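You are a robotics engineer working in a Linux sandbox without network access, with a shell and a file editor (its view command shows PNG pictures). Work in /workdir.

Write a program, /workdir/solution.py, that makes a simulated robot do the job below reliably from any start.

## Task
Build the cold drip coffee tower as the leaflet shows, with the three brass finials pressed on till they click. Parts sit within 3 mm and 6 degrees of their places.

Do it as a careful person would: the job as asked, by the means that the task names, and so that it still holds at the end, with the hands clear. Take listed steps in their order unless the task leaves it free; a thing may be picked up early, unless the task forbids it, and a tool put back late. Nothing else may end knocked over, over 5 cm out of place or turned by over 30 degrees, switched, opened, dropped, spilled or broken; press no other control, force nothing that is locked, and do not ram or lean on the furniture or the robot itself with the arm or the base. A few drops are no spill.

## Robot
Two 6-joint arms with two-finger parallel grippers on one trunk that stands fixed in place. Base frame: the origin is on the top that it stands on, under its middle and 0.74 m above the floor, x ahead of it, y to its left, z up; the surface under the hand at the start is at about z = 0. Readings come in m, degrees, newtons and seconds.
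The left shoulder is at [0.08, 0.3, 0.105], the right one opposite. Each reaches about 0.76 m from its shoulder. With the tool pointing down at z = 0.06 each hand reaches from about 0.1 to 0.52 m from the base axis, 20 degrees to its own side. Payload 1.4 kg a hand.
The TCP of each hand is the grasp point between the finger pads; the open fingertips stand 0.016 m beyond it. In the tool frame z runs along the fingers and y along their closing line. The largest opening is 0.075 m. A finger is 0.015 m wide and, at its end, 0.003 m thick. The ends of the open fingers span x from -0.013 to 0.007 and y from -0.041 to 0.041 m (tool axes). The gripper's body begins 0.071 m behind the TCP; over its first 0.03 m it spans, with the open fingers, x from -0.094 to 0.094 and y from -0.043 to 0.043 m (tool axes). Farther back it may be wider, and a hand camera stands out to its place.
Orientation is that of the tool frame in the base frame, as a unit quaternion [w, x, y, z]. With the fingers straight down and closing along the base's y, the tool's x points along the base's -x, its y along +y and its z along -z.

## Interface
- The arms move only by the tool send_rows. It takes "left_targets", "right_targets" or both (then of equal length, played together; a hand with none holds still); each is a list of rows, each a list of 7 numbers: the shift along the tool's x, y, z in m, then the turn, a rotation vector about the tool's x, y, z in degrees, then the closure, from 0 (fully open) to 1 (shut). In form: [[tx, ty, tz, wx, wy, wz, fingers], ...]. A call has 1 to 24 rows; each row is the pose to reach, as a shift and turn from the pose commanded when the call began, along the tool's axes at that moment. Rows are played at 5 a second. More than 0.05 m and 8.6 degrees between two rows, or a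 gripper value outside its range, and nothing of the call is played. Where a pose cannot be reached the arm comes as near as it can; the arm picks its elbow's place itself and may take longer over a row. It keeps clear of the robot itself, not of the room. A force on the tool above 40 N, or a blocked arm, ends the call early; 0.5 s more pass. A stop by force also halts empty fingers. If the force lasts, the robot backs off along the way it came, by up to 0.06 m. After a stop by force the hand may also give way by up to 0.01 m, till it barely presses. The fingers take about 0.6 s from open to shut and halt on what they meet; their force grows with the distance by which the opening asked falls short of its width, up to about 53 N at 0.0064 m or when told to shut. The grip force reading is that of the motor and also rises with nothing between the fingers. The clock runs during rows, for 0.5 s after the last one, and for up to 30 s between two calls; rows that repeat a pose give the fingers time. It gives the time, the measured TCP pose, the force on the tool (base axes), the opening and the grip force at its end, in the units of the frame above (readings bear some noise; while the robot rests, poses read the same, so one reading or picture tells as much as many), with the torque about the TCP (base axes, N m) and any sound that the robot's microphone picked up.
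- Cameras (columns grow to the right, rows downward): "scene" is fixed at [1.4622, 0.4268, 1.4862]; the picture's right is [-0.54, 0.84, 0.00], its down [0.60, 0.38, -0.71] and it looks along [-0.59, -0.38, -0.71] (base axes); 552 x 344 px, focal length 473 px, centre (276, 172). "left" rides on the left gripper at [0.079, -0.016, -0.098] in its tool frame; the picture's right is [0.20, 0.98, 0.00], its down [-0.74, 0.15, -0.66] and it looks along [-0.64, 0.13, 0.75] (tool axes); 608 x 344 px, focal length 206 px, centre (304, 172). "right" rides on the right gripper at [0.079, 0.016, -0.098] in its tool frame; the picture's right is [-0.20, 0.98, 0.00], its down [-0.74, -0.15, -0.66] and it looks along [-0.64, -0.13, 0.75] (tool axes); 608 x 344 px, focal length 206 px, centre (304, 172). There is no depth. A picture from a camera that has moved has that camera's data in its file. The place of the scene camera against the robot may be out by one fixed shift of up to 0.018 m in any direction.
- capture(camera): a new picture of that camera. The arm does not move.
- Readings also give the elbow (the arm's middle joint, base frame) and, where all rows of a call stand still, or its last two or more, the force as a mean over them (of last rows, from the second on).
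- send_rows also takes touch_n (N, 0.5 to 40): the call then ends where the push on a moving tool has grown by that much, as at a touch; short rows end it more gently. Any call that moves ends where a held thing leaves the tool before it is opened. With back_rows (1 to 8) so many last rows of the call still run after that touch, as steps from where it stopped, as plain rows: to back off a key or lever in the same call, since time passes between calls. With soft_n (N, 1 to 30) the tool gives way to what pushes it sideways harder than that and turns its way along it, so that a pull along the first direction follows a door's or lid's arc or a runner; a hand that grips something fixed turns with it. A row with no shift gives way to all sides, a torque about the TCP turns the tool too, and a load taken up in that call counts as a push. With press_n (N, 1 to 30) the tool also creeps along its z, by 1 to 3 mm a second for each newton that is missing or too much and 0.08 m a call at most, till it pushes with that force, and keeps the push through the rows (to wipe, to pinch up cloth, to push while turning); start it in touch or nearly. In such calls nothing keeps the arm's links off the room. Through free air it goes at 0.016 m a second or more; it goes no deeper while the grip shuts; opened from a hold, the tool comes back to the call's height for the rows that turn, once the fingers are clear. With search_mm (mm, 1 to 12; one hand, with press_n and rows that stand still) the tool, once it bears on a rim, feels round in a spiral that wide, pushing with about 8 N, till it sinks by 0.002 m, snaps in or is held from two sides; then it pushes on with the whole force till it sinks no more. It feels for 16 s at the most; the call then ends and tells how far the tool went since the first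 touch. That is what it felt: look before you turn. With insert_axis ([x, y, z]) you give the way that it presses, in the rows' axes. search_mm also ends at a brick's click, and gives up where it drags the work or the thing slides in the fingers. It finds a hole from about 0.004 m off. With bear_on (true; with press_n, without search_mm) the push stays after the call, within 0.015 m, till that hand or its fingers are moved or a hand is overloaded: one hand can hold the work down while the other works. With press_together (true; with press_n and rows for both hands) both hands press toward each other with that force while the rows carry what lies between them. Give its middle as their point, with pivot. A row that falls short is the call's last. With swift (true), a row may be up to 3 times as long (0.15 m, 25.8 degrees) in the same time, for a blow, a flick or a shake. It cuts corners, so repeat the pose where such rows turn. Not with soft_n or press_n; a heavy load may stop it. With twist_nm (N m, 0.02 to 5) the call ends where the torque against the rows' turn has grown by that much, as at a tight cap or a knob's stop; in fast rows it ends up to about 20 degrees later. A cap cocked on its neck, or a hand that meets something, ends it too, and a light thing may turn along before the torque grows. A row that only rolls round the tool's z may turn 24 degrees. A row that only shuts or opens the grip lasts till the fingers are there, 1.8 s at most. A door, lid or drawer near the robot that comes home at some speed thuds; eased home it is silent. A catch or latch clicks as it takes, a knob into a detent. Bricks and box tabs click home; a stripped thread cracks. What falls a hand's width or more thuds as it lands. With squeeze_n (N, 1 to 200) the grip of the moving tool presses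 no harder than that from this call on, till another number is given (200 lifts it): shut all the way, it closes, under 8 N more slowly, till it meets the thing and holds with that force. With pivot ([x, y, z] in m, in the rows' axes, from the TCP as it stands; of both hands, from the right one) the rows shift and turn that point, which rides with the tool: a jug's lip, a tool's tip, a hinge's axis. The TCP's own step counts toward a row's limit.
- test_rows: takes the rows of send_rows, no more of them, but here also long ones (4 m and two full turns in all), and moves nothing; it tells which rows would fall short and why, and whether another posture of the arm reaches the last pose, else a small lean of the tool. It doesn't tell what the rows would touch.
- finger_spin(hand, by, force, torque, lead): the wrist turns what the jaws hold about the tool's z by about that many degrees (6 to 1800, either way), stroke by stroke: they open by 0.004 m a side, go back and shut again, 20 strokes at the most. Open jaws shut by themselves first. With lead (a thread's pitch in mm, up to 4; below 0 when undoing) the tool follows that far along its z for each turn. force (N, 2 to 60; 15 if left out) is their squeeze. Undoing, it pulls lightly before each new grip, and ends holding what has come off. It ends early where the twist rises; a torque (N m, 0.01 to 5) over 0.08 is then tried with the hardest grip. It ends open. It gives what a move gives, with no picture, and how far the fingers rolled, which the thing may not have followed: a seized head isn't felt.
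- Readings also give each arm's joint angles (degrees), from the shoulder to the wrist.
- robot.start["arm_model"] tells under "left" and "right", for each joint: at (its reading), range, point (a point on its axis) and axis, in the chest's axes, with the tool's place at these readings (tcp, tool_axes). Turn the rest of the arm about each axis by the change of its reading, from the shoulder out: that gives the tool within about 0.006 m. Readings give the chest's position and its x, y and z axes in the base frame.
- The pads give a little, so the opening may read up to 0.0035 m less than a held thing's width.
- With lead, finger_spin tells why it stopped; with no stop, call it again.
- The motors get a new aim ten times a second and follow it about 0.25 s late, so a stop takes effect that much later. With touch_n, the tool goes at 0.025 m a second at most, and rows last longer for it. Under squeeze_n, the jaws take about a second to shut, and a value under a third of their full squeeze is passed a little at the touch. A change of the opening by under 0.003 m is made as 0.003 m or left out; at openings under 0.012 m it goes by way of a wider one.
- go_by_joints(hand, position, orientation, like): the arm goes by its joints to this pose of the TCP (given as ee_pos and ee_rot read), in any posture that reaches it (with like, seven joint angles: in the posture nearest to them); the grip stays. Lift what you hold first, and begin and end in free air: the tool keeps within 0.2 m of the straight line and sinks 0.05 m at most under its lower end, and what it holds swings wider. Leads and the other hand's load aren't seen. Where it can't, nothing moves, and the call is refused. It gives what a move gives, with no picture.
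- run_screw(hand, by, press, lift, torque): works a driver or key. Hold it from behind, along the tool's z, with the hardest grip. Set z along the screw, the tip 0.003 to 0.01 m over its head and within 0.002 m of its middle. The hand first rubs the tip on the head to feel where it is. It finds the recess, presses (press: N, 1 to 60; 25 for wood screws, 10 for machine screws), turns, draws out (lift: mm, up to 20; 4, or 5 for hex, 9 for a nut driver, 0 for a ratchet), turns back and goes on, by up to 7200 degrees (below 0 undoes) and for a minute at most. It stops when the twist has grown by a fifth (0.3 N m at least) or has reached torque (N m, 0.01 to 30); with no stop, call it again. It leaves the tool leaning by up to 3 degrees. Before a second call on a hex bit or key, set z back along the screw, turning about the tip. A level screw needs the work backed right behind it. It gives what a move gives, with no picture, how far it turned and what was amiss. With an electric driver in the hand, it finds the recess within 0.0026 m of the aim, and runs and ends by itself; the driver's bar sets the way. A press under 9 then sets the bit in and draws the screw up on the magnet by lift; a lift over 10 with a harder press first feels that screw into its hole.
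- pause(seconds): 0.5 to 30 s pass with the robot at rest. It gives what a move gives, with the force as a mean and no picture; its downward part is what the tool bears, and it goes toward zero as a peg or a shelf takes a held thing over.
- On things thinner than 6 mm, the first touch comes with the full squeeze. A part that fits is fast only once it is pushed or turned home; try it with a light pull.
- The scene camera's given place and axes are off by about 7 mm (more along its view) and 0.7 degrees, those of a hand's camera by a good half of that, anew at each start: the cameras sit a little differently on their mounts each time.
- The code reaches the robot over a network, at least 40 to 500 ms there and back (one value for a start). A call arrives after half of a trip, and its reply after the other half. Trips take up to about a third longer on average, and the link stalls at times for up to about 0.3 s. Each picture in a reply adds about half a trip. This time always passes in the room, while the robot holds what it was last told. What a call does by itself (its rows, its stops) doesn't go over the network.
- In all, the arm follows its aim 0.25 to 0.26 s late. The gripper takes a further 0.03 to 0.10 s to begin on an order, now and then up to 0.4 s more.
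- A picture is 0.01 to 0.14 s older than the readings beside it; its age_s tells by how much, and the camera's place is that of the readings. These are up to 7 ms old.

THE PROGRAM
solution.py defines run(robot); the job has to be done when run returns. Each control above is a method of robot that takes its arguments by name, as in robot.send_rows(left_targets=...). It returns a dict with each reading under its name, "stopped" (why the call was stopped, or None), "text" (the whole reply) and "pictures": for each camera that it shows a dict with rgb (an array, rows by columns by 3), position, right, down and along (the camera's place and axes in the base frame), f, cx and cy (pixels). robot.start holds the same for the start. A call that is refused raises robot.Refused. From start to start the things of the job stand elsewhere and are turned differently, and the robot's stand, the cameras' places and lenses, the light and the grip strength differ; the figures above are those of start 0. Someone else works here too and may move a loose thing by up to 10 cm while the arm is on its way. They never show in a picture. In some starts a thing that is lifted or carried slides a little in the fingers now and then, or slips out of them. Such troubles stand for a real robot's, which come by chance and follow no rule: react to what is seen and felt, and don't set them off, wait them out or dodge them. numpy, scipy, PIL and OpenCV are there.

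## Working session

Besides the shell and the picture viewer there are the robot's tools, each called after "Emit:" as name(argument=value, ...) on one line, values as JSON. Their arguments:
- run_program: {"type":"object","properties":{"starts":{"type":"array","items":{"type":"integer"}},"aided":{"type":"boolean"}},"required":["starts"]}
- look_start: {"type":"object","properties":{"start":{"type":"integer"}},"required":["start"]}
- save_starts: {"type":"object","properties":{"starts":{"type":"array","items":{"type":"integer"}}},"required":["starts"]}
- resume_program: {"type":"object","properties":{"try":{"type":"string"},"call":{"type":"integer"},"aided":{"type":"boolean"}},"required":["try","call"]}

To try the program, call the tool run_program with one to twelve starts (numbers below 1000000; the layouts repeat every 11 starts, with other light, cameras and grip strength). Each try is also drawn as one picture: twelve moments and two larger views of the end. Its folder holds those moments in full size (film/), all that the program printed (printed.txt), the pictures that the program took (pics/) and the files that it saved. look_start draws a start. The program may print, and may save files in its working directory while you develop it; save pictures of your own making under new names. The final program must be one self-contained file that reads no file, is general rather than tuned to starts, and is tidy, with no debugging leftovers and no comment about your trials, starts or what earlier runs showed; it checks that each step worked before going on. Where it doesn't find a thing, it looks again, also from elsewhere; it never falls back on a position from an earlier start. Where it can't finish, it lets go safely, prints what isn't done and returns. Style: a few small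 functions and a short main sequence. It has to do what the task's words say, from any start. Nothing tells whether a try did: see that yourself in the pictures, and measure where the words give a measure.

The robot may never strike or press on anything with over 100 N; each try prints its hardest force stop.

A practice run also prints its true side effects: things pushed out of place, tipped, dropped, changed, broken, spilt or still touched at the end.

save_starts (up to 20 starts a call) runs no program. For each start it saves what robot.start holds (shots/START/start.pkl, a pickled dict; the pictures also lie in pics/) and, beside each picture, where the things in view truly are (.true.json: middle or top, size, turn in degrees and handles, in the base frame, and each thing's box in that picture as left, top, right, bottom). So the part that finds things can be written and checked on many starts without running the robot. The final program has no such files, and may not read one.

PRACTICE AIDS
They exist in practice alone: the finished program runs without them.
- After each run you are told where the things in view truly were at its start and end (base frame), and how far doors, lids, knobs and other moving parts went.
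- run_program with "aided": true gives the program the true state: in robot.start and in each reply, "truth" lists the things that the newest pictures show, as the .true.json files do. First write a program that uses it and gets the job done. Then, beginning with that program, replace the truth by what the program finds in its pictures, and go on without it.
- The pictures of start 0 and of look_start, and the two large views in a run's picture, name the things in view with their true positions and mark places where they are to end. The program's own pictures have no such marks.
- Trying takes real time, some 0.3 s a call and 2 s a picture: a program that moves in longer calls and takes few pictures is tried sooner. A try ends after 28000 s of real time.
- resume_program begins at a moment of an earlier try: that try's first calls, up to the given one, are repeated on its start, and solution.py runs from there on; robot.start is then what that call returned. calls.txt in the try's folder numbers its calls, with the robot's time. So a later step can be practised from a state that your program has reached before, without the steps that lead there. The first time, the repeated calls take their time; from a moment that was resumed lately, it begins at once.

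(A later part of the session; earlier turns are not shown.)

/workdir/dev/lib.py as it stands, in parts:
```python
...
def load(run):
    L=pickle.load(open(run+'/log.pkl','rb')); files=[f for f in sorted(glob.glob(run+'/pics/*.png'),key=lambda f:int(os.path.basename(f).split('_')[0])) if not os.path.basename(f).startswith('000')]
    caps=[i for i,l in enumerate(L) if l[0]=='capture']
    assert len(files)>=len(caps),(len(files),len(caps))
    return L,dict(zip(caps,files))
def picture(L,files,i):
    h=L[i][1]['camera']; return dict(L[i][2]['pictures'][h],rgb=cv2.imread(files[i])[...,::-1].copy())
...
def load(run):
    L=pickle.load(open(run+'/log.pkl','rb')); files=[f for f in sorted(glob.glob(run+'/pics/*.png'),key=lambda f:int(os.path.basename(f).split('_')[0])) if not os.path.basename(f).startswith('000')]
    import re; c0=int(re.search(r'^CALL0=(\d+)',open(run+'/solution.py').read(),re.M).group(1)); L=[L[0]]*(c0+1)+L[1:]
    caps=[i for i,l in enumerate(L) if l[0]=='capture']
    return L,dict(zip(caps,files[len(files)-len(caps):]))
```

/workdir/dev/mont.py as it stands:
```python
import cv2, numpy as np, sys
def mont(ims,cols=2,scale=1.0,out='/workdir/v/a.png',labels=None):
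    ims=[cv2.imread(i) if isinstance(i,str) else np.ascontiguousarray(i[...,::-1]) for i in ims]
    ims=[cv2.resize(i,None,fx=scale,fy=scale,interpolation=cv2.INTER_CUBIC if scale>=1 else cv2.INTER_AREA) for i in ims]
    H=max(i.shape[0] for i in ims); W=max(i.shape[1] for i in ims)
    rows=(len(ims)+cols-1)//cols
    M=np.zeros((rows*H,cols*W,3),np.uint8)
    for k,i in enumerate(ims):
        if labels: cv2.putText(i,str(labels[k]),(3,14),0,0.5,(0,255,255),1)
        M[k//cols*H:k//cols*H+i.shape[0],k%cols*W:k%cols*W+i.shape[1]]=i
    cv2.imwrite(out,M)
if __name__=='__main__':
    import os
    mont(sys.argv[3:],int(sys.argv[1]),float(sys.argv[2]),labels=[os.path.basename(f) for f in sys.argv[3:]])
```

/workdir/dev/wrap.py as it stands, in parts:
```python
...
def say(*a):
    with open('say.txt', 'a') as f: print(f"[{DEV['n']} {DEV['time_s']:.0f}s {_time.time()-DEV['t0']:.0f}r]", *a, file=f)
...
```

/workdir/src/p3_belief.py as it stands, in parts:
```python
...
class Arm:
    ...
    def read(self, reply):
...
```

Emit:
run_program(starts=[37,38,40,42,43,44,45,46], aided=true)

```text
start 37: the program ran to its end; ended at 500 s after 298 calls; force stops 0; side effects: none; picture: runs/029_start37/film.png
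truly, at the start (base frame, m): tower base middle [0.253, -0.288, 0.012], turned 87.0 degrees; drip dish middle [0.451, -0.189, 0.008], turned 92.0 degrees; small carafe middle [0.277, -0.106, 0.044], turned 70.0 degrees; white funnel middle [0.159, -0.109, 0.012], turned 74.0 degrees; pale post middle [0.243, -0.641, 0.091], turned 96.0 degrees; dark post middle [0.248, -0.691, 0.091], turned 96.0 degrees; pale post middle [0.193, -0.646, 0.091], turned 96.0 degrees; dark post middle [0.198, -0.696, 0.091], turned 96.0 degrees; pale post middle [0.144, -0.651, 0.091], turned 96.0 degrees; dark post middle [0.148, -0.701, 0.091], turned 96.0 degrees; tower shelf middle [0.397, -0.514, 0.006], turned 84.0 degrees; tower shelf middle [0.19, -0.507, 0.006], turned 91.0 degrees; coffee cylinder middle [0.443, -0.058, 0.048], turned 75.0 degrees; steel filter middle [0.297, 0.019, 0.031], turned 65.0 degrees; red spreader middle [0.191, 0.018, 0.01], turned 71.0 degrees; water globe middle [0.408, 0.143, 0.049], turned 69.0 degrees
truly, at the end (base frame, m): tower base middle [0.289, -0.275, 0.012], turned 63.0 degrees; drip dish middle [0.304, -0.283, 0.027], turned 66.0 degrees; small carafe middle [0.304, -0.284, 0.066], turned 28.0 degrees; white funnel middle [0.303, -0.283, 0.114], turned 31.0 degrees; pale post middle [0.307, -0.351, 0.093], turned 93.0 degrees; dark post middle [0.248, -0.691, 0.091], turned 96.0 degrees; pale post middle [0.325, -0.533, 0.009], turned -136.0 degrees; dark post middle [0.198, -0.696, 0.091], turned 96.0 degrees; pale post middle [0.361, -0.246, 0.093], turned 106.0 degrees; dark post middle [0.148, -0.701, 0.091], turned 96.0 degrees; tower shelf middle [0.398, -0.514, 0.006], turned 83.0 degrees; tower shelf middle [0.19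, -0.507, 0.006], turned 91.0 degrees; coffee cylinder middle [0.443, -0.058, 0.048], turned 75.0 degrees; steel filter middle [0.297, 0.019, 0.031], turned 65.0 degrees; red spreader middle [0.191, 0.018, 0.01], turned 71.0 degrees; water globe middle [0.408, 0.143, 0.049], turned 69.0 degrees
drops ['pale post 3', 'filter', 'upper shelf', 'globe']
drip dish: something is in the way
drip dish: the base is not where it was
pale post 3: forced drop
pale post 3: there is no way to hold the pale post
pale post 3: there is no way to hold the pale post
pale post 3: there is no way to hold the pale post
pale post 3: there is no way to hold the pale post
pale post 3: there is no way to hold the pale post
pale post 3: there is no way to hold the pale post
pale post 3: there is no way to hold the pale post
Not done: pale post 3, lower shelf, coffee cylinder, filter, spreader, dark post 1, dark post 2, dark post 3, upper shelf, finial 1, finial 2, finial 3, globe, lid, needle
cpu 70 real 353

start 38: the program ran to its end; ended at 783 s after 524 calls; force stops 0; side effects: none; picture: runs/029_start38/film.png
truly, at the start (base frame, m): tower base middle [0.231, -0.28, 0.012], turned 100.0 degrees; drip dish middle [0.335, -0.112, 0.008], turned 84.0 degrees; small carafe middle [0.196, -0.09, 0.044], turned 98.0 degrees; pale post middle [0.164, -0.597, 0.091], turned 92.0 degrees; dark post middle [0.166, -0.647, 0.091], turned 92.0 degrees; pale post middle [0.114, -0.599, 0.091], turned 92.0 degrees; dark post middle [0.116, -0.649, 0.091], turned 92.0 degrees; pale post middle [0.064, -0.6, 0.091], turned 92.0 degrees; dark post middle [0.066, -0.65, 0.091], turned 92.0 degrees; tower shelf middle [0.299, -0.496, 0.006], turned 87.0 degrees; tower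 shelf middle [0.108, -0.475, 0.006], turned 90.0 degrees; coffee cylinder middle [0.314, -0.013, 0.048], turned 93.0 degrees; steel filter middle [0.21, 0.017, 0.031], turned 78.0 degrees; red spreader middle [0.1, -0.004, 0.01], turned 118.0 degrees; water globe middle [0.325, 0.098, 0.049], turned 62.0 degrees; globe lid middle [0.105, 0.079, 0.009], turned 90.0 degrees
truly, at the end (base frame, m): tower base middle [0.278, -0.276, 0.012], turned 97.0 degrees; drip dish middle [0.293, -0.275, 0.027], turned 42.0 degrees; small carafe middle [0.293, -0.274, 0.066], turned 48.0 degrees; white funnel middle [0.292, -0.275, 0.114], turned -96.0 degrees; pale post middle [0.335, -0.329, 0.093], turned 97.0 degrees; dark post middle [0.166, -0.647, 0.091], turned 92.0 degrees; pale post middle [0.032, -0.178, 0.009], turned -94.0 degrees; dark post middle [0.116, -0.649, 0.091], turned 92.0 degrees; pale post middle [0.321, -0.212, 0.093], turned -68.0 degrees; dark post middle [0.066, -0.65, 0.091], turned 92.0 degrees; tower shelf middle [0.299, -0.496, 0.006], turned 87.0 degrees; tower shelf middle [0.108, -0.475, 0.006], turned 90.0 degrees; coffee cylinder middle [0.314, -0.013, 0.048], turned 93.0 degrees; steel filter middle [0.21, 0.017, 0.031], turned 78.0 degrees; red spreader middle [0.1, -0.004, 0.01], turned 118.0 degrees; water globe middle [0.325, 0.098, 0.049], turned 62.0 degrees
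drops ['pale post 3', 'filter', 'upper shelf', 'globe']
pale post 3: forced drop
pale post 3: the pale post has slid in the fingers
pale post 3: the pale post needs another hold
pale post 3: the arm fell short
pale post 3: the arm fell short
pale post 3: the arm fell short
pale post 3: the pale post needs another hold
pale post 3: out of reach
Not done: pale post 3, lower shelf, coffee cylinder, filter, spreader, dark post 1, dark post 2, dark post 3, upper shelf, finial 1, finial 2, finial 3, globe, lid, needle
cpu 121 real 615

start 40: the program ran to its end; ended at 340 s after 195 calls; force stops 0; side effects: none; picture: runs/029_start40/film.png
truly, at the start (base frame, m): tower base middle [0.26, -0.216, 0.012], turned 96.0 degrees; drip dish middle [0.404, -0.051, 0.008], turned 74.0 degrees; small carafe middle [0.438, -0.177, 0.044], turned 86.0 degrees; white funnel middle [0.19, -0.057, 0.012], turned 87.0 degrees; pale post middle [0.305, -0.578, 0.091], turned 120.0 degrees; dark post middle [0.33, -0.621, 0.091], turned 120.0 degrees; pale post middle [0.262, -0.603, 0.091], turned 120.0 degrees; dark post middle [0.287, -0.646, 0.091], turned 120.0 degrees; pale post middle [0.219, -0.628, 0.091], turned 120.0 degrees; dark post middle [0.244, -0.671, 0.091], turned 120.0 degrees; tower shelf middle [0.447, -0.346, 0.006], turned 83.0 degrees; tower shelf middle [0.226, -0.43, 0.006], turned 97.0 degrees; coffee cylinder middle [0.488, 0.07, 0.048], turned 94.0 degrees; steel filter middle [0.371, 0.051, 0.031], turned 117.0 degrees; water globe middle [0.47, 0.159, 0.049], turned 88.0 degrees; globe lid middle [0.211, 0.167, 0.009], turned 93.0 degrees
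truly, at the end (base frame, m): tower base middle [0.262, -0.206, 0.012], turned 72.0 degrees; drip dish middle [0.277, -0.211, 0.027], turned 27.0 degrees; small carafe middle [0.278, -0.211, 0.066], turned 98.0 degrees; white funnel middle [0.278, -0.21, 0.114], turned 56.0 degrees; pale post middle [0.272, -0.368, 0.021], turned 55.0 degrees; dark post middle [0.33, -0.621, 0.091], turned 120.0 degrees; pale post middle [0.262, -0.603, 0.091], turned 120.0 degrees; dark post middle [0.287, -0.646, 0.091], turned 120.0 degrees; pale post middle [0.219, -0.628, 0.091], turned 120.0 degrees; dark post middle [0.244, -0.671, 0.091], turned 120.0 degrees; tower shelf middle [0.447, -0.346, 0.006], turned 83.0 degrees; tower shelf middle [0.226, -0.43, 0.006], turned 97.0 degrees; coffee cylinder middle [0.488, 0.07, 0.048], turned 94.0 degrees; steel filter middle [0.371, 0.051, 0.031], turned 117.0 degrees; red spreader middle [0.27, 0.026, 0.01], turned 60.0 degrees; water globe middle [0.47, 0.159, 0.049], turned 88.0 degrees
drops ['pale post 1', 'coffee cylinder', 'finial 1', 'needle']
pale post 1: forced drop
pale post 1: there is no way to hold the pale post
pale post 1: there is no way to hold the pale post
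pale post 1: there is no way to hold the pale post
pale post 1: there is no way to hold the pale post
pale post 1: there is no way to hold the pale post
pale post 1: there is no way to hold the pale post
pale post 1: there is no way to hold the pale post
Not done: pale post 1, pale post 2, pale post 3, lower shelf, coffee cylinder, filter, spreader, dark post 1, dark post 2, dark post 3, upper shelf, finial 1, finial 2, finial 3, globe, lid, needle
cpu 51 real 254

start 42: the program ran to its end; ended at 3135 s after 2018 calls; force stops 0; side effects: none; picture: runs/029_start42/film.png
truly, at the start (base frame, m): tower base middle [0.232, -0.283, 0.012], turned 93.0 degrees; drip dish middle [0.286, -0.115, 0.008], turned 79.0 degrees; small carafe middle [0.176, -0.121, 0.044], turned 112.0 degrees; white funnel middle [-0.048, -0.234, 0.012], turned 69.0 degrees; pale post middle [0.249, -0.635, 0.091], turned 100.0 degrees; dark post middle [0.257, -0.684, 0.091], turned 100.0 degrees; pale post middle [0.2, -0.643, 0.091], turned 100.0 degrees; dark post middle [0.208, -0.693, 0.091], turned 100.0 degrees; pale post middle [0.15, -0.652, 0.091], turned 100.0 degrees; dark post middle [0.159, -0.701, 0.091], turned 100.0 degrees; tower shelf middle [0.284, -0.476, 0.006], turned 93.0 degrees; tower shelf middle [0.074, -0.477, 0.006], turned 86.0 degrees; coffee cylinder middle [0.313, 0.005, 0.048], turned 85.0 degrees; steel filter middle [0.198, 0.001, 0.031], turned 101.0 degrees; red spreader middle [0.106, -0.008, 0.01], turned 100.0 degrees; water globe middle [0.316, 0.106, 0.049], turned 82.0 degrees
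truly, at the end (base frame, m): tower base middle [0.276, -0.285, 0.012], turned 93.0 degrees; drip dish middle [0.292, -0.285, 0.027], turned 38.0 degrees; small carafe middle [0.293, -0.284, 0.066], turned 56.0 degrees; pale post middle [0.331, -0.341, 0.093], turned 95.0 degrees; dark post middle [0.323, -0.34, 0.23], turned -100.0 degrees; pale post middle [0.225, -0.288, 0.093], turned -14.0 degrees; dark post middle [0.315, -0.223, 0.23], turned -86.0 degrees; pale post middle [0.324, -0.224, 0.093], turned 140.0 degrees; dark post middle [0.154, -0.339, 0.019], turned -43.0 degrees; tower shelf middle [0.264, -0.285, 0.27], turned 94.0 degrees; tower shelf middle [0.302, -0.298, 0.155], turned -147.0 degrees; coffee cylinder middle [0.294, -0.285, 0.189], turned 40.0 degrees; steel filter middle [0.294, -0.284, 0.196], turned 42.0 degrees; red spreader middle [0.293, -0.285, 0.239], turned -63.0 degrees; water globe middle [0.316, 0.106, 0.049], turned 82.0 degrees; drip needle middle [0.113, -0.71, 0.065], turned 100.0 degrees
drops ['pale post 3', 'filter', 'upper shelf', 'globe']
pale post 3: forced drop
filter: forced drop
upper shelf: forced drop
upper shelf: the shelf has slid in the fingers
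upper shelf: the shelf needs another hold
finial 1: the finial does not go in
finial 1: the finial does not go in
finial 1: the finial does not go in
finial 1: no free way for the arm
finial 1: the part has slipped out of the fingers
finial 1: the finial has slid in the fingers
finial 1: the shelf is not where it was
finial 1: the finial is not in its place
Not done: finial 1, finial 2, finial 3, globe, lid, needle
cpu 421 real 2299

start 43: the program ran to its end; ended at 344 s after 203 calls; force stops 0; side effects: none; picture: runs/029_start43/film.png
truly, at the start (base frame, m): tower base middle [0.307, -0.285, 0.012], turned 95.0 degrees; drip dish middle [0.412, -0.109, 0.008], turned 98.0 degrees; white funnel middle [0.135, -0.096, 0.012], turned 68.0 degrees; pale post middle [0.28, -0.614, 0.091], turned 104.0 degrees; dark post middle [0.291, -0.663, 0.091], turned 104.0 degrees; pale post middle [0.231, -0.626, 0.091], turned 104.0 degrees; dark post middle [0.243, -0.674, 0.091], turned 104.0 degrees; pale post middle [0.182, -0.638, 0.091], turned 104.0 degrees; dark post middle [0.194, -0.686, 0.091], turned 104.0 degrees; tower shelf middle [0.404, -0.485, 0.006], turned 91.0 degrees; tower shelf middle [0.13, -0.473, 0.006], turned 89.0 degrees; coffee cylinder middle [0.388, -0.008, 0.048], turned 86.0 degrees; steel filter middle [0.295, 0.02, 0.031], turned 100.0 degrees; water globe middle [0.351, 0.139, 0.049], turned 90.0 degrees; globe lid middle [0.214, 0.128, 0.009], turned 87.0 degrees; drip needle middle [0.148, -0.699, 0.065], turned 104.0 degrees
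truly, at the end (base frame, m): tower base middle [0.307, -0.285, 0.012], turned 95.0 degrees; drip dish middle [0.325, -0.284, 0.027], turned 58.0 degrees; small carafe middle [0.325, -0.284, 0.066], turned 51.0 degrees; white funnel middle [0.325, -0.284, 0.114], turned 12.0 degrees; pale post middle [0.362, -0.632, 0.009], turned 170.0 degrees; dark post middle [0.291, -0.663, 0.091], turned 104.0 degrees; pale post middle [0.231, -0.626, 0.091], turned 104.0 degrees; dark post middle [0.243, -0.674, 0.091], turned 104.0 degrees; pale post middle [0.182, -0.638, 0.091], turned 104.0 degrees; dark post middle [0.194, -0.686, 0.091], turned 104.0 degrees; tower shelf middle [0.404, -0.485, 0.006], turned 91.0 degrees; tower shelf middle [0.13, -0.473, 0.006], turned 89.0 degrees; coffee cylinder middle [0.388, -0.008, 0.048], turned 86.0 degrees; steel filter middle [0.295, 0.02, 0.031], turned 100.0 degrees; red spreader middle [0.173, 0.016, 0.01], turned 86.0 degrees; water globe middle [0.351, 0.139, 0.049], turned 90.0 degrees
drops ['pale post 1', 'coffee cylinder', 'finial 1', 'needle']
pale post 1: forced drop
pale post 1: there is no way to hold the pale post
pale post 1: there is no way to hold the pale post
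pale post 1: there is no way to hold the pale post
pale post 1: there is no way to hold the pale post
pale post 1: there is no way to hold the pale post
pale post 1: there is no way to hold the pale post
pale post 1: there is no way to hold the pale post
Not done: pale post 1, pale post 2, pale post 3, lower shelf, coffee cylinder, filter, spreader, dark post 1, dark post 2, dark post 3, upper shelf, finial 1, finial 2, finial 3, globe, lid, needle
cpu 58 real 265

start 44: the program ran to its end; ended at 579 s after 392 calls; force stops 0; side effects: none; picture: runs/029_start44/film.png
truly, at the start (base frame, m): tower base middle [0.26, -0.222, 0.012], turned 88.0 degrees; drip dish middle [0.482, -0.194, 0.008], turned 124.0 degrees; small carafe middle [0.336, -0.058, 0.044], turned 60.0 degrees; white funnel middle [0.221, -0.066, 0.012], turned 111.0 degrees; pale post middle [0.345, -0.621, 0.091], turned 77.0 degrees; dark post middle [0.334, -0.67, 0.091], turned 77.0 degrees; pale post middle [0.297, -0.61, 0.091], turned 77.0 degrees; dark post middle [0.285, -0.659, 0.091], turned 77.0 degrees; pale post middle [0.248, -0.599, 0.091], turned 77.0 degrees; dark post middle [0.237, -0.647, 0.091], turned 77.0 degrees; tower shelf middle [0.448, -0.403, 0.006], turned 79.0 degrees; tower shelf middle [0.228, -0.442, 0.006], turned 87.0 degrees; coffee cylinder middle [0.463, -0.049, 0.048], turned 75.0 degrees; water globe middle [0.433, 0.149, 0.049], turned 73.0 degrees; globe lid middle [0.225, 0.161, 0.009], turned 119.0 degrees; drip needle middle [0.189, -0.637, 0.065], turned 77.0 degrees
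truly, at the end (base frame, m): tower base middle [0.265, -0.222, 0.012], turned 72.0 degrees; drip dish middle [0.28, -0.226, 0.027], turned 121.0 degrees; small carafe middle [0.281, -0.228, 0.066], turned 43.0 degrees; pale post middle [0.294, -0.294, 0.093], turned 116.0 degrees; dark post middle [0.334, -0.67, 0.091], turned 77.0 degrees; pale post middle [0.216, -0.206, 0.093], turned -153.0 degrees; dark post middle [0.285, -0.658, 0.091], turned 77.0 degrees; pale post middle [0.332, -0.183, 0.093], turned 117.0 degrees; dark post middle [0.314, -0.542, 0.069], turned 83.0 degrees; tower shelf middle [0.448, -0.403, 0.006], turned 79.0 degrees; tower shelf middle [0.283, -0.244, 0.155], turned -168.0 degrees; coffee cylinder middle [0.28, -0.228, 0.189], turned 100.0 degrees; steel filter middle [0.281, -0.228, 0.196], turned 72.0 degrees; red spreader middle [0.279, -0.229, 0.239], turned 73.0 degrees; water globe middle [0.433, 0.149, 0.049], turned 73.0 degrees; globe lid middle [0.225, 0.161, 0.009], turned 119.0 degrees
drops ['carafe', 'dark post 1', 'finial 2', 'lid']
dark post 1: forced drop
dark post 1: there is no way to hold the dark post
dark post 1: there is no way to hold the dark post
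dark post 1: there is no way to hold the dark post
dark post 1: there is no way to hold the dark post
dark post 1: there is no way to hold the dark post
dark post 1: there is no way to hold the dark post
dark post 1: there is no way to hold the dark post
Not done: dark post 1, dark post 2, dark post 3, upper shelf, finial 1, finial 2, finial 3, globe, lid, needle
cpu 89 real 419

start 45: the program ran to its end; ended at 695 s after 419 calls; force stops 0; side effects: none; picture: runs/029_start45/film.png
truly, at the start (base frame, m): tower base middle [0.219, -0.272, 0.012], turned 81.0 degrees; drip dish middle [0.428, -0.171, 0.008], turned 99.0 degrees; small carafe middle [0.303, -0.104, 0.044], turned 74.0 degrees; white funnel middle [0.204, -0.096, 0.012], turned 115.0 degrees; pale post middle [0.241, -0.617, 0.091], turned 99.0 degrees; dark post middle [0.249, -0.667, 0.091], turned 99.0 degrees; pale post middle [0.191, -0.625, 0.091], turned 99.0 degrees; dark post middle [0.199, -0.675, 0.091], turned 99.0 degrees; pale post middle [0.142, -0.633, 0.091], turned 99.0 degrees; dark post middle [0.15, -0.683, 0.091], turned 99.0 degrees; tower shelf middle [0.403, -0.516, 0.006], turned 101.0 degrees; tower shelf middle [0.165, -0.475, 0.006], turned 93.0 degrees; coffee cylinder middle [0.436, 0.003, 0.048], turned 103.0 degrees; steel filter middle [0.335, 0.007, 0.031], turned 76.0 degrees; red spreader middle [0.189, 0.018, 0.01], turned 89.0 degrees; water globe middle [0.397, 0.11, 0.049], turned 104.0 degrees
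truly, at the end (base frame, m): tower base middle [0.262, -0.25, 0.012], turned 59.0 degrees; drip dish middle [0.277, -0.258, 0.027], turned 84.0 degrees; small carafe middle [0.278, -0.259, 0.066], turned 44.0 degrees; white funnel middle [0.277, -0.258, 0.114], turned 76.0 degrees; pale post middle [0.275, -0.327, 0.093], turned 105.0 degrees; dark post middle [0.249, -0.667, 0.091], turned 99.0 degrees; pale post middle [0.337, -0.227, 0.093], turned 105.0 degrees; dark post middle [0.199, -0.675, 0.091], turned 99.0 degrees; pale post middle [0.219, -0.224, 0.093], turned 179.0 degrees; dark post middle [0.15, -0.682, 0.091], turned 99.0 degrees; tower shelf middle [0.403, -0.516, 0.006], turned 101.0 degrees; tower shelf middle [0.262, -0.251, 0.155], turned 58.0 degrees; coffee cylinder middle [0.276, -0.261, 0.189], turned 73.0 degrees; steel filter middle [0.277, -0.262, 0.196], turned 45.0 degrees; water globe middle [0.397, 0.11, 0.049], turned 104.0 degrees; globe lid middle [0.193, 0.134, 0.009], turned 58.0 degrees
drops ['funnel', 'spreader', 'dark post 3', 'finial 3']
funnel: forced drop
funnel: the funnel has slid in the fingers
spreader: forced drop
spreader: there is no way to hold the spreader
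spreader: there is no way to hold the spreader
spreader: there is no way to hold the spreader
spreader: there is no way to hold the spreader
spreader: there is no way to hold the spreader
spreader: there is no way to hold the spreader
spreader: there is no way to hold the spreader
Not done: spreader, dark post 1, dark post 2, dark post 3, upper shelf, finial 1, finial 2, finial 3, globe, lid, needle
cpu 102 real 491

start 46: the program ran to its end; ended at 684 s after 443 calls; force stops 0; side effects: none; picture: runs/029_start46/film.png
truly, at the start (base frame, m): tower base middle [0.298, -0.283, 0.012], turned 87.0 degrees; drip dish middle [0.414, -0.106, 0.008], turned 89.0 degrees; small carafe middle [0.306, -0.13, 0.044], turned 101.0 degrees; white funnel middle [0.128, -0.193, 0.012], turned 62.0 degrees; pale post middle [0.226, -0.615, 0.091], turned 105.0 degrees; dark post middle [0.239, -0.663, 0.091], turned 105.0 degrees; pale post middle [0.177, -0.628, 0.091], turned 105.0 degrees; dark post middle [0.19, -0.676, 0.091], turned 105.0 degrees; pale post middle [0.129, -0.641, 0.091], turned 105.0 degrees; dark post middle [0.142, -0.689, 0.091], turned 105.0 degrees; tower shelf middle [0.386, -0.496, 0.006], turned 87.0 degrees; tower shelf middle [0.208, -0.475, 0.006], turned 90.0 degrees; coffee cylinder middle [0.445, -0.005, 0.048], turned 103.0 degrees; red spreader middle [0.201, 0.007, 0.01], turned 98.0 degrees; water globe middle [0.405, 0.136, 0.049], turned 75.0 degrees; globe lid middle [0.191, 0.121, 0.009], turned 116.0 degrees
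truly, at the end (base frame, m): tower base middle [0.298, -0.283, 0.012], turned 87.0 degrees; drip dish middle [0.314, -0.285, 0.027], turned 54.0 degrees; small carafe middle [0.316, -0.284, 0.066], turned 161.0 degrees; pale post middle [0.346, -0.345, 0.093], turned 86.0 degrees; dark post middle [0.281, -0.619, 0.069], turned 129.0 degrees; pale post middle [0.247, -0.281, 0.093], turned 176.0 degrees; dark post middle [0.19, -0.676, 0.091], turned 105.0 degrees; pale post middle [0.352, -0.228, 0.093], turned -78.0 degrees; dark post middle [0.142, -0.689, 0.091], turned 105.0 degrees; tower shelf middle [0.386, -0.496, 0.006], turned 87.0 degrees; tower shelf middle [0.299, -0.283, 0.155], turned 87.0 degrees; coffee cylinder middle [0.315, -0.285, 0.189], turned 70.0 degrees; steel filter middle [0.316, -0.285, 0.196], turned 18.0 degrees; red spreader middle [0.316, -0.285, 0.239], turned 32.0 degrees; water globe middle [0.405, 0.136, 0.049], turned 75.0 degrees; globe lid middle [0.191, 0.121, 0.009], turned 116.0 degrees
drops ['carafe', 'dark post 1', 'finial 2', 'lid']
carafe: forced drop
dark post 1: forced drop
dark post 1: there is no way to hold the dark post
dark post 1: there is no way to hold the dark post
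dark post 1: there is no way to hold the dark post
dark post 1: there is no way to hold the dark post
dark post 1: there is no way to hold the dark post
dark post 1: there is no way to hold the dark post
dark post 1: there is no way to hold the dark post
Not done: dark post 1, dark post 2, dark post 3, upper shelf, finial 1, finial 2, finial 3, globe, lid, needle
cpu 102 real 497
```

```bash
cd /workdir; for s in 37 40 43 44 45 46; do echo == $s; grep -A3 "FORCED DROP" runs/029_start$s/say.txt | tail -4 | cut -c1-330; done; echo; grep -B6 -A6 "in the way" runs/029_start37/say.txt | cut -c1-200
```

```text
== 37
[259 437s 322r] FORCED DROP
[261 441s 324r] TEXT heard: thud
[262 442s 325r] TROUBLE pale post 3 forced drop 
[274 460s 341r] find pale:0.83@0.272,-0.480,0.009 L90 pale:0.81@0.292,-0.486,0.021 L90 pale:0.81@0.273,-0.482,0.021 L90 pale:0.73@0.274,-0.482,0.010 L88* pale:0.72@0.274,-0.481,0.003 L87* pale:0.71@0.401,-0.627,0.021 L90 pale:0.70@0.291,-0.486,0.010 L86* pale:0.64@0.407,-0.631,0.007 L91*
== 40
[156 270s 221r] FORCED DROP
[158 274s 223r] TEXT heard: thud
[159 275s 224r] TROUBLE pale post 1 forced drop 
[171 296s 240r] find pale:0.90@0.350,-0.415,0.021 L90 pale:0.86@0.350,-0.418,0.009 L90 pale:0.82@0.350,-0.415,0.021 L91* pale:0.80@0.349,-0.416,0.015 L90* pale:0.75@0.201,-0.315,0.009 L90 pale:0.70@0.201,-0.312,0.019 L94* pale:0.53@0.256,-0.351,0.009 L90 pale:0.53@0.308,-0.580,0.004 L10*
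== 43
[164 283s 234r] FORCED DROP
[166 286s 236r] TEXT heard: thud
[167 287s 237r] TROUBLE pale post 1 forced drop 
[179 305s 253r] find pale:0.80@0.379,-0.555,0.009 L90 pale:0.77@0.355,-0.693,0.009 L90 pale:0.72@0.354,-0.694,0.009 L92* pale:0.71@0.382,-0.558,0.001 L87* pale:0.68@0.388,-0.588,0.009 L90 pale:0.65@0.388,-0.596,-0.002 L94* pale:0.53@0.452,-0.408,0.021 L90 pale:0.51@0.287,-0.569,0.030 L91*
== 44
[352 517s 392r] FORCED DROP
[354 521s 394r] TEXT heard: thud
[355 522s 394r] TROUBLE dark post 1 forced drop 
[367 543s 407r] find dark:0.65@0.322,-0.597,0.009 L90 dark:0.58@0.323,-0.596,0.012 L91* dark:0.50@0.375,-0.606,0.009 L90 dark:0.44@0.374,-0.607,0.011 L92* dark:0.30@0.235,-0.567,0.031 L90 dark:0.29@0.197,-0.554,0.031 L90 dark:0.28@0.492,-0.341,0.021 L90 dark:0.27@0.373,-0.398,0.021 L90
== 45
[380 627s 458r] FORCED DROP
[382 631s 459r] TEXT heard: thud
[383 632s 459r] TROUBLE spreader forced drop 
[395 653s 479r] find spre:0.86@0.296,-0.034,0.019 L180 spre:0.83@0.296,-0.040,0.019 L180 spre:0.77@0.292,-0.038,0.010 L179* spre:0.76@0.289,-0.037,0.000 L0 spre:0.75@0.281,-0.050,0.000 L0 spre:0.73@0.254,-0.058,-0.012 L9* spre:0.72@0.293,-0.044,0.014 L172* spre:0.72@0.280,-0.038,0.019 L180
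== 46
[403 628s 472r] FORCED DROP
[406 633s 474r] TROUBLE dark post 1 forced drop 
[418 648s 485r] find dark:0.50@0.063,-0.639,0.009 L90 dark:0.42@0.063,-0.639,0.009 L90* dark:0.31@0.245,-0.582,0.031 L90 dark:0.25@0.249,-0.579,0.026 L85* dark:0.24@0.307,-0.484,0.021 L90 dark:0.21@0.237,-0.661,0.020 L1 dark:0.21@0.136,-0.764,0.031 L90 dark:0.18@0.305,-0.485,0.021 L90*
[419 653s 486r] TROUBLE dark post 1 there is no way to hold the dark post 

[39 117s 121r] dragging 0.12 [   5.   -33.8   -1.7    3.6    5.6 -406. ] [-2.5, 0.5, 3.9] 0.0191 [-0.4  1.3  0.6 -1.6  0.9  2. ]
[42 120s 122r] dragging 0.25 [   4.1  -32.1   -1.1   20.     6.8 -325.7] [-5.2, 0.6, 11.3] 0.0201 [-1.2  2.   0.9 -5.2  2.2  7.8]
[45 124s 124r] dragging 0.38 [   5.9  -16.8   -1.1   -0.4   21.4 -181.2] [-2.1, 2.1, 13.4] 0.0191 [-0.1  1.7  1.5 -6.7  5.3 -0.8]
[45 124s 124r] dragging 0.5 [   5.9  -16.8   -1.1   -0.4   21.4 -181.2] [-2.1, 2.1, 13.4] 0.0191 [-0.1  1.7  1.5 -6.7  5.3 -0.8]
[48 126s 126r] dragging 0.62 [   4.9  -15.7   -0.6   13.3   10.5 -174.1] [-3.7, 4.5, 14.7] 0.0191 [-1.   2.1  1.  -7.6  8.2  2. ]
[51 129s 127r] dragging 0.75 [   3.1  -14.1   -0.3   13.9    4.2 -120.1] [-4.5, 7.2, 16.9] 0.0195 [ -2.5   2.3   1.1 -10.   10.    7.5]
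[53 132s 129r] TROUBLE drip dish something is in the way 
[56 136s 132r] drag 1.2621567296900253 [ 0.271  -0.2866  0.    ] [ 0.0288 -0.0172  0.      0.      0.     -0.4189]
[59 142s 134r] pick [0.16 0.16] [-0.4 -1.6 23.6 -4.5  3.  -4.1]
[59 142s 134r] TROUBLE drip dish the base is not where it was 
[71 158s 143r] find base:0.73@0.294,-0.286,0.000 L0 base:0.67@0.307,-0.288,0.000 L0 base:0.60@0.290,-0.282,0.000 L5* base:0.60@0.307,-0.286,0.001 L1* base:0.32@0.235,-0.478,0.012 L0 base:0.26@0.228,-0
[72 161s 147r] choose drip dish [10.      1.194   1.1921] [ 0.4494 -0.1888  0.    ] 0
[76 171s 150r] pick [0.74 0.74] [-0.6  4.2 31.8 12.3 -1.8 -5.7]
```

```bash
cd /workdir; export OMP_NUM_THREADS=1 OPENBLAS_NUM_THREADS=1
cat > dev/fell.py <<'E'
"""python3 dev/fell.py run... : the last search's best picture of the lost thing"""
exec(open('/workdir/dev/lib.py').read())
import re
ims=[];labels=[]
for run in sys.argv[1:]:
    run='runs/'+run; t=open(run+'/say.txt').read(); L,files=load(run)
    c=[int(c) for c in re.findall(r'\[(\d+) \d+s \d+r\] find ',t)][-1]
    caps=[i for i in files if i<=c][-5:]
    for i in caps[:2]: ims.append(picture(L,files,i)['rgb']); labels.append(f'{run[-2:]} {i}')
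mont(ims,3,1,labels=labels)
E
python3 dev/fell.py 029_start37 029_start40 029_start43 029_start44 029_start45 029_start46
```

```text
(no output)
```

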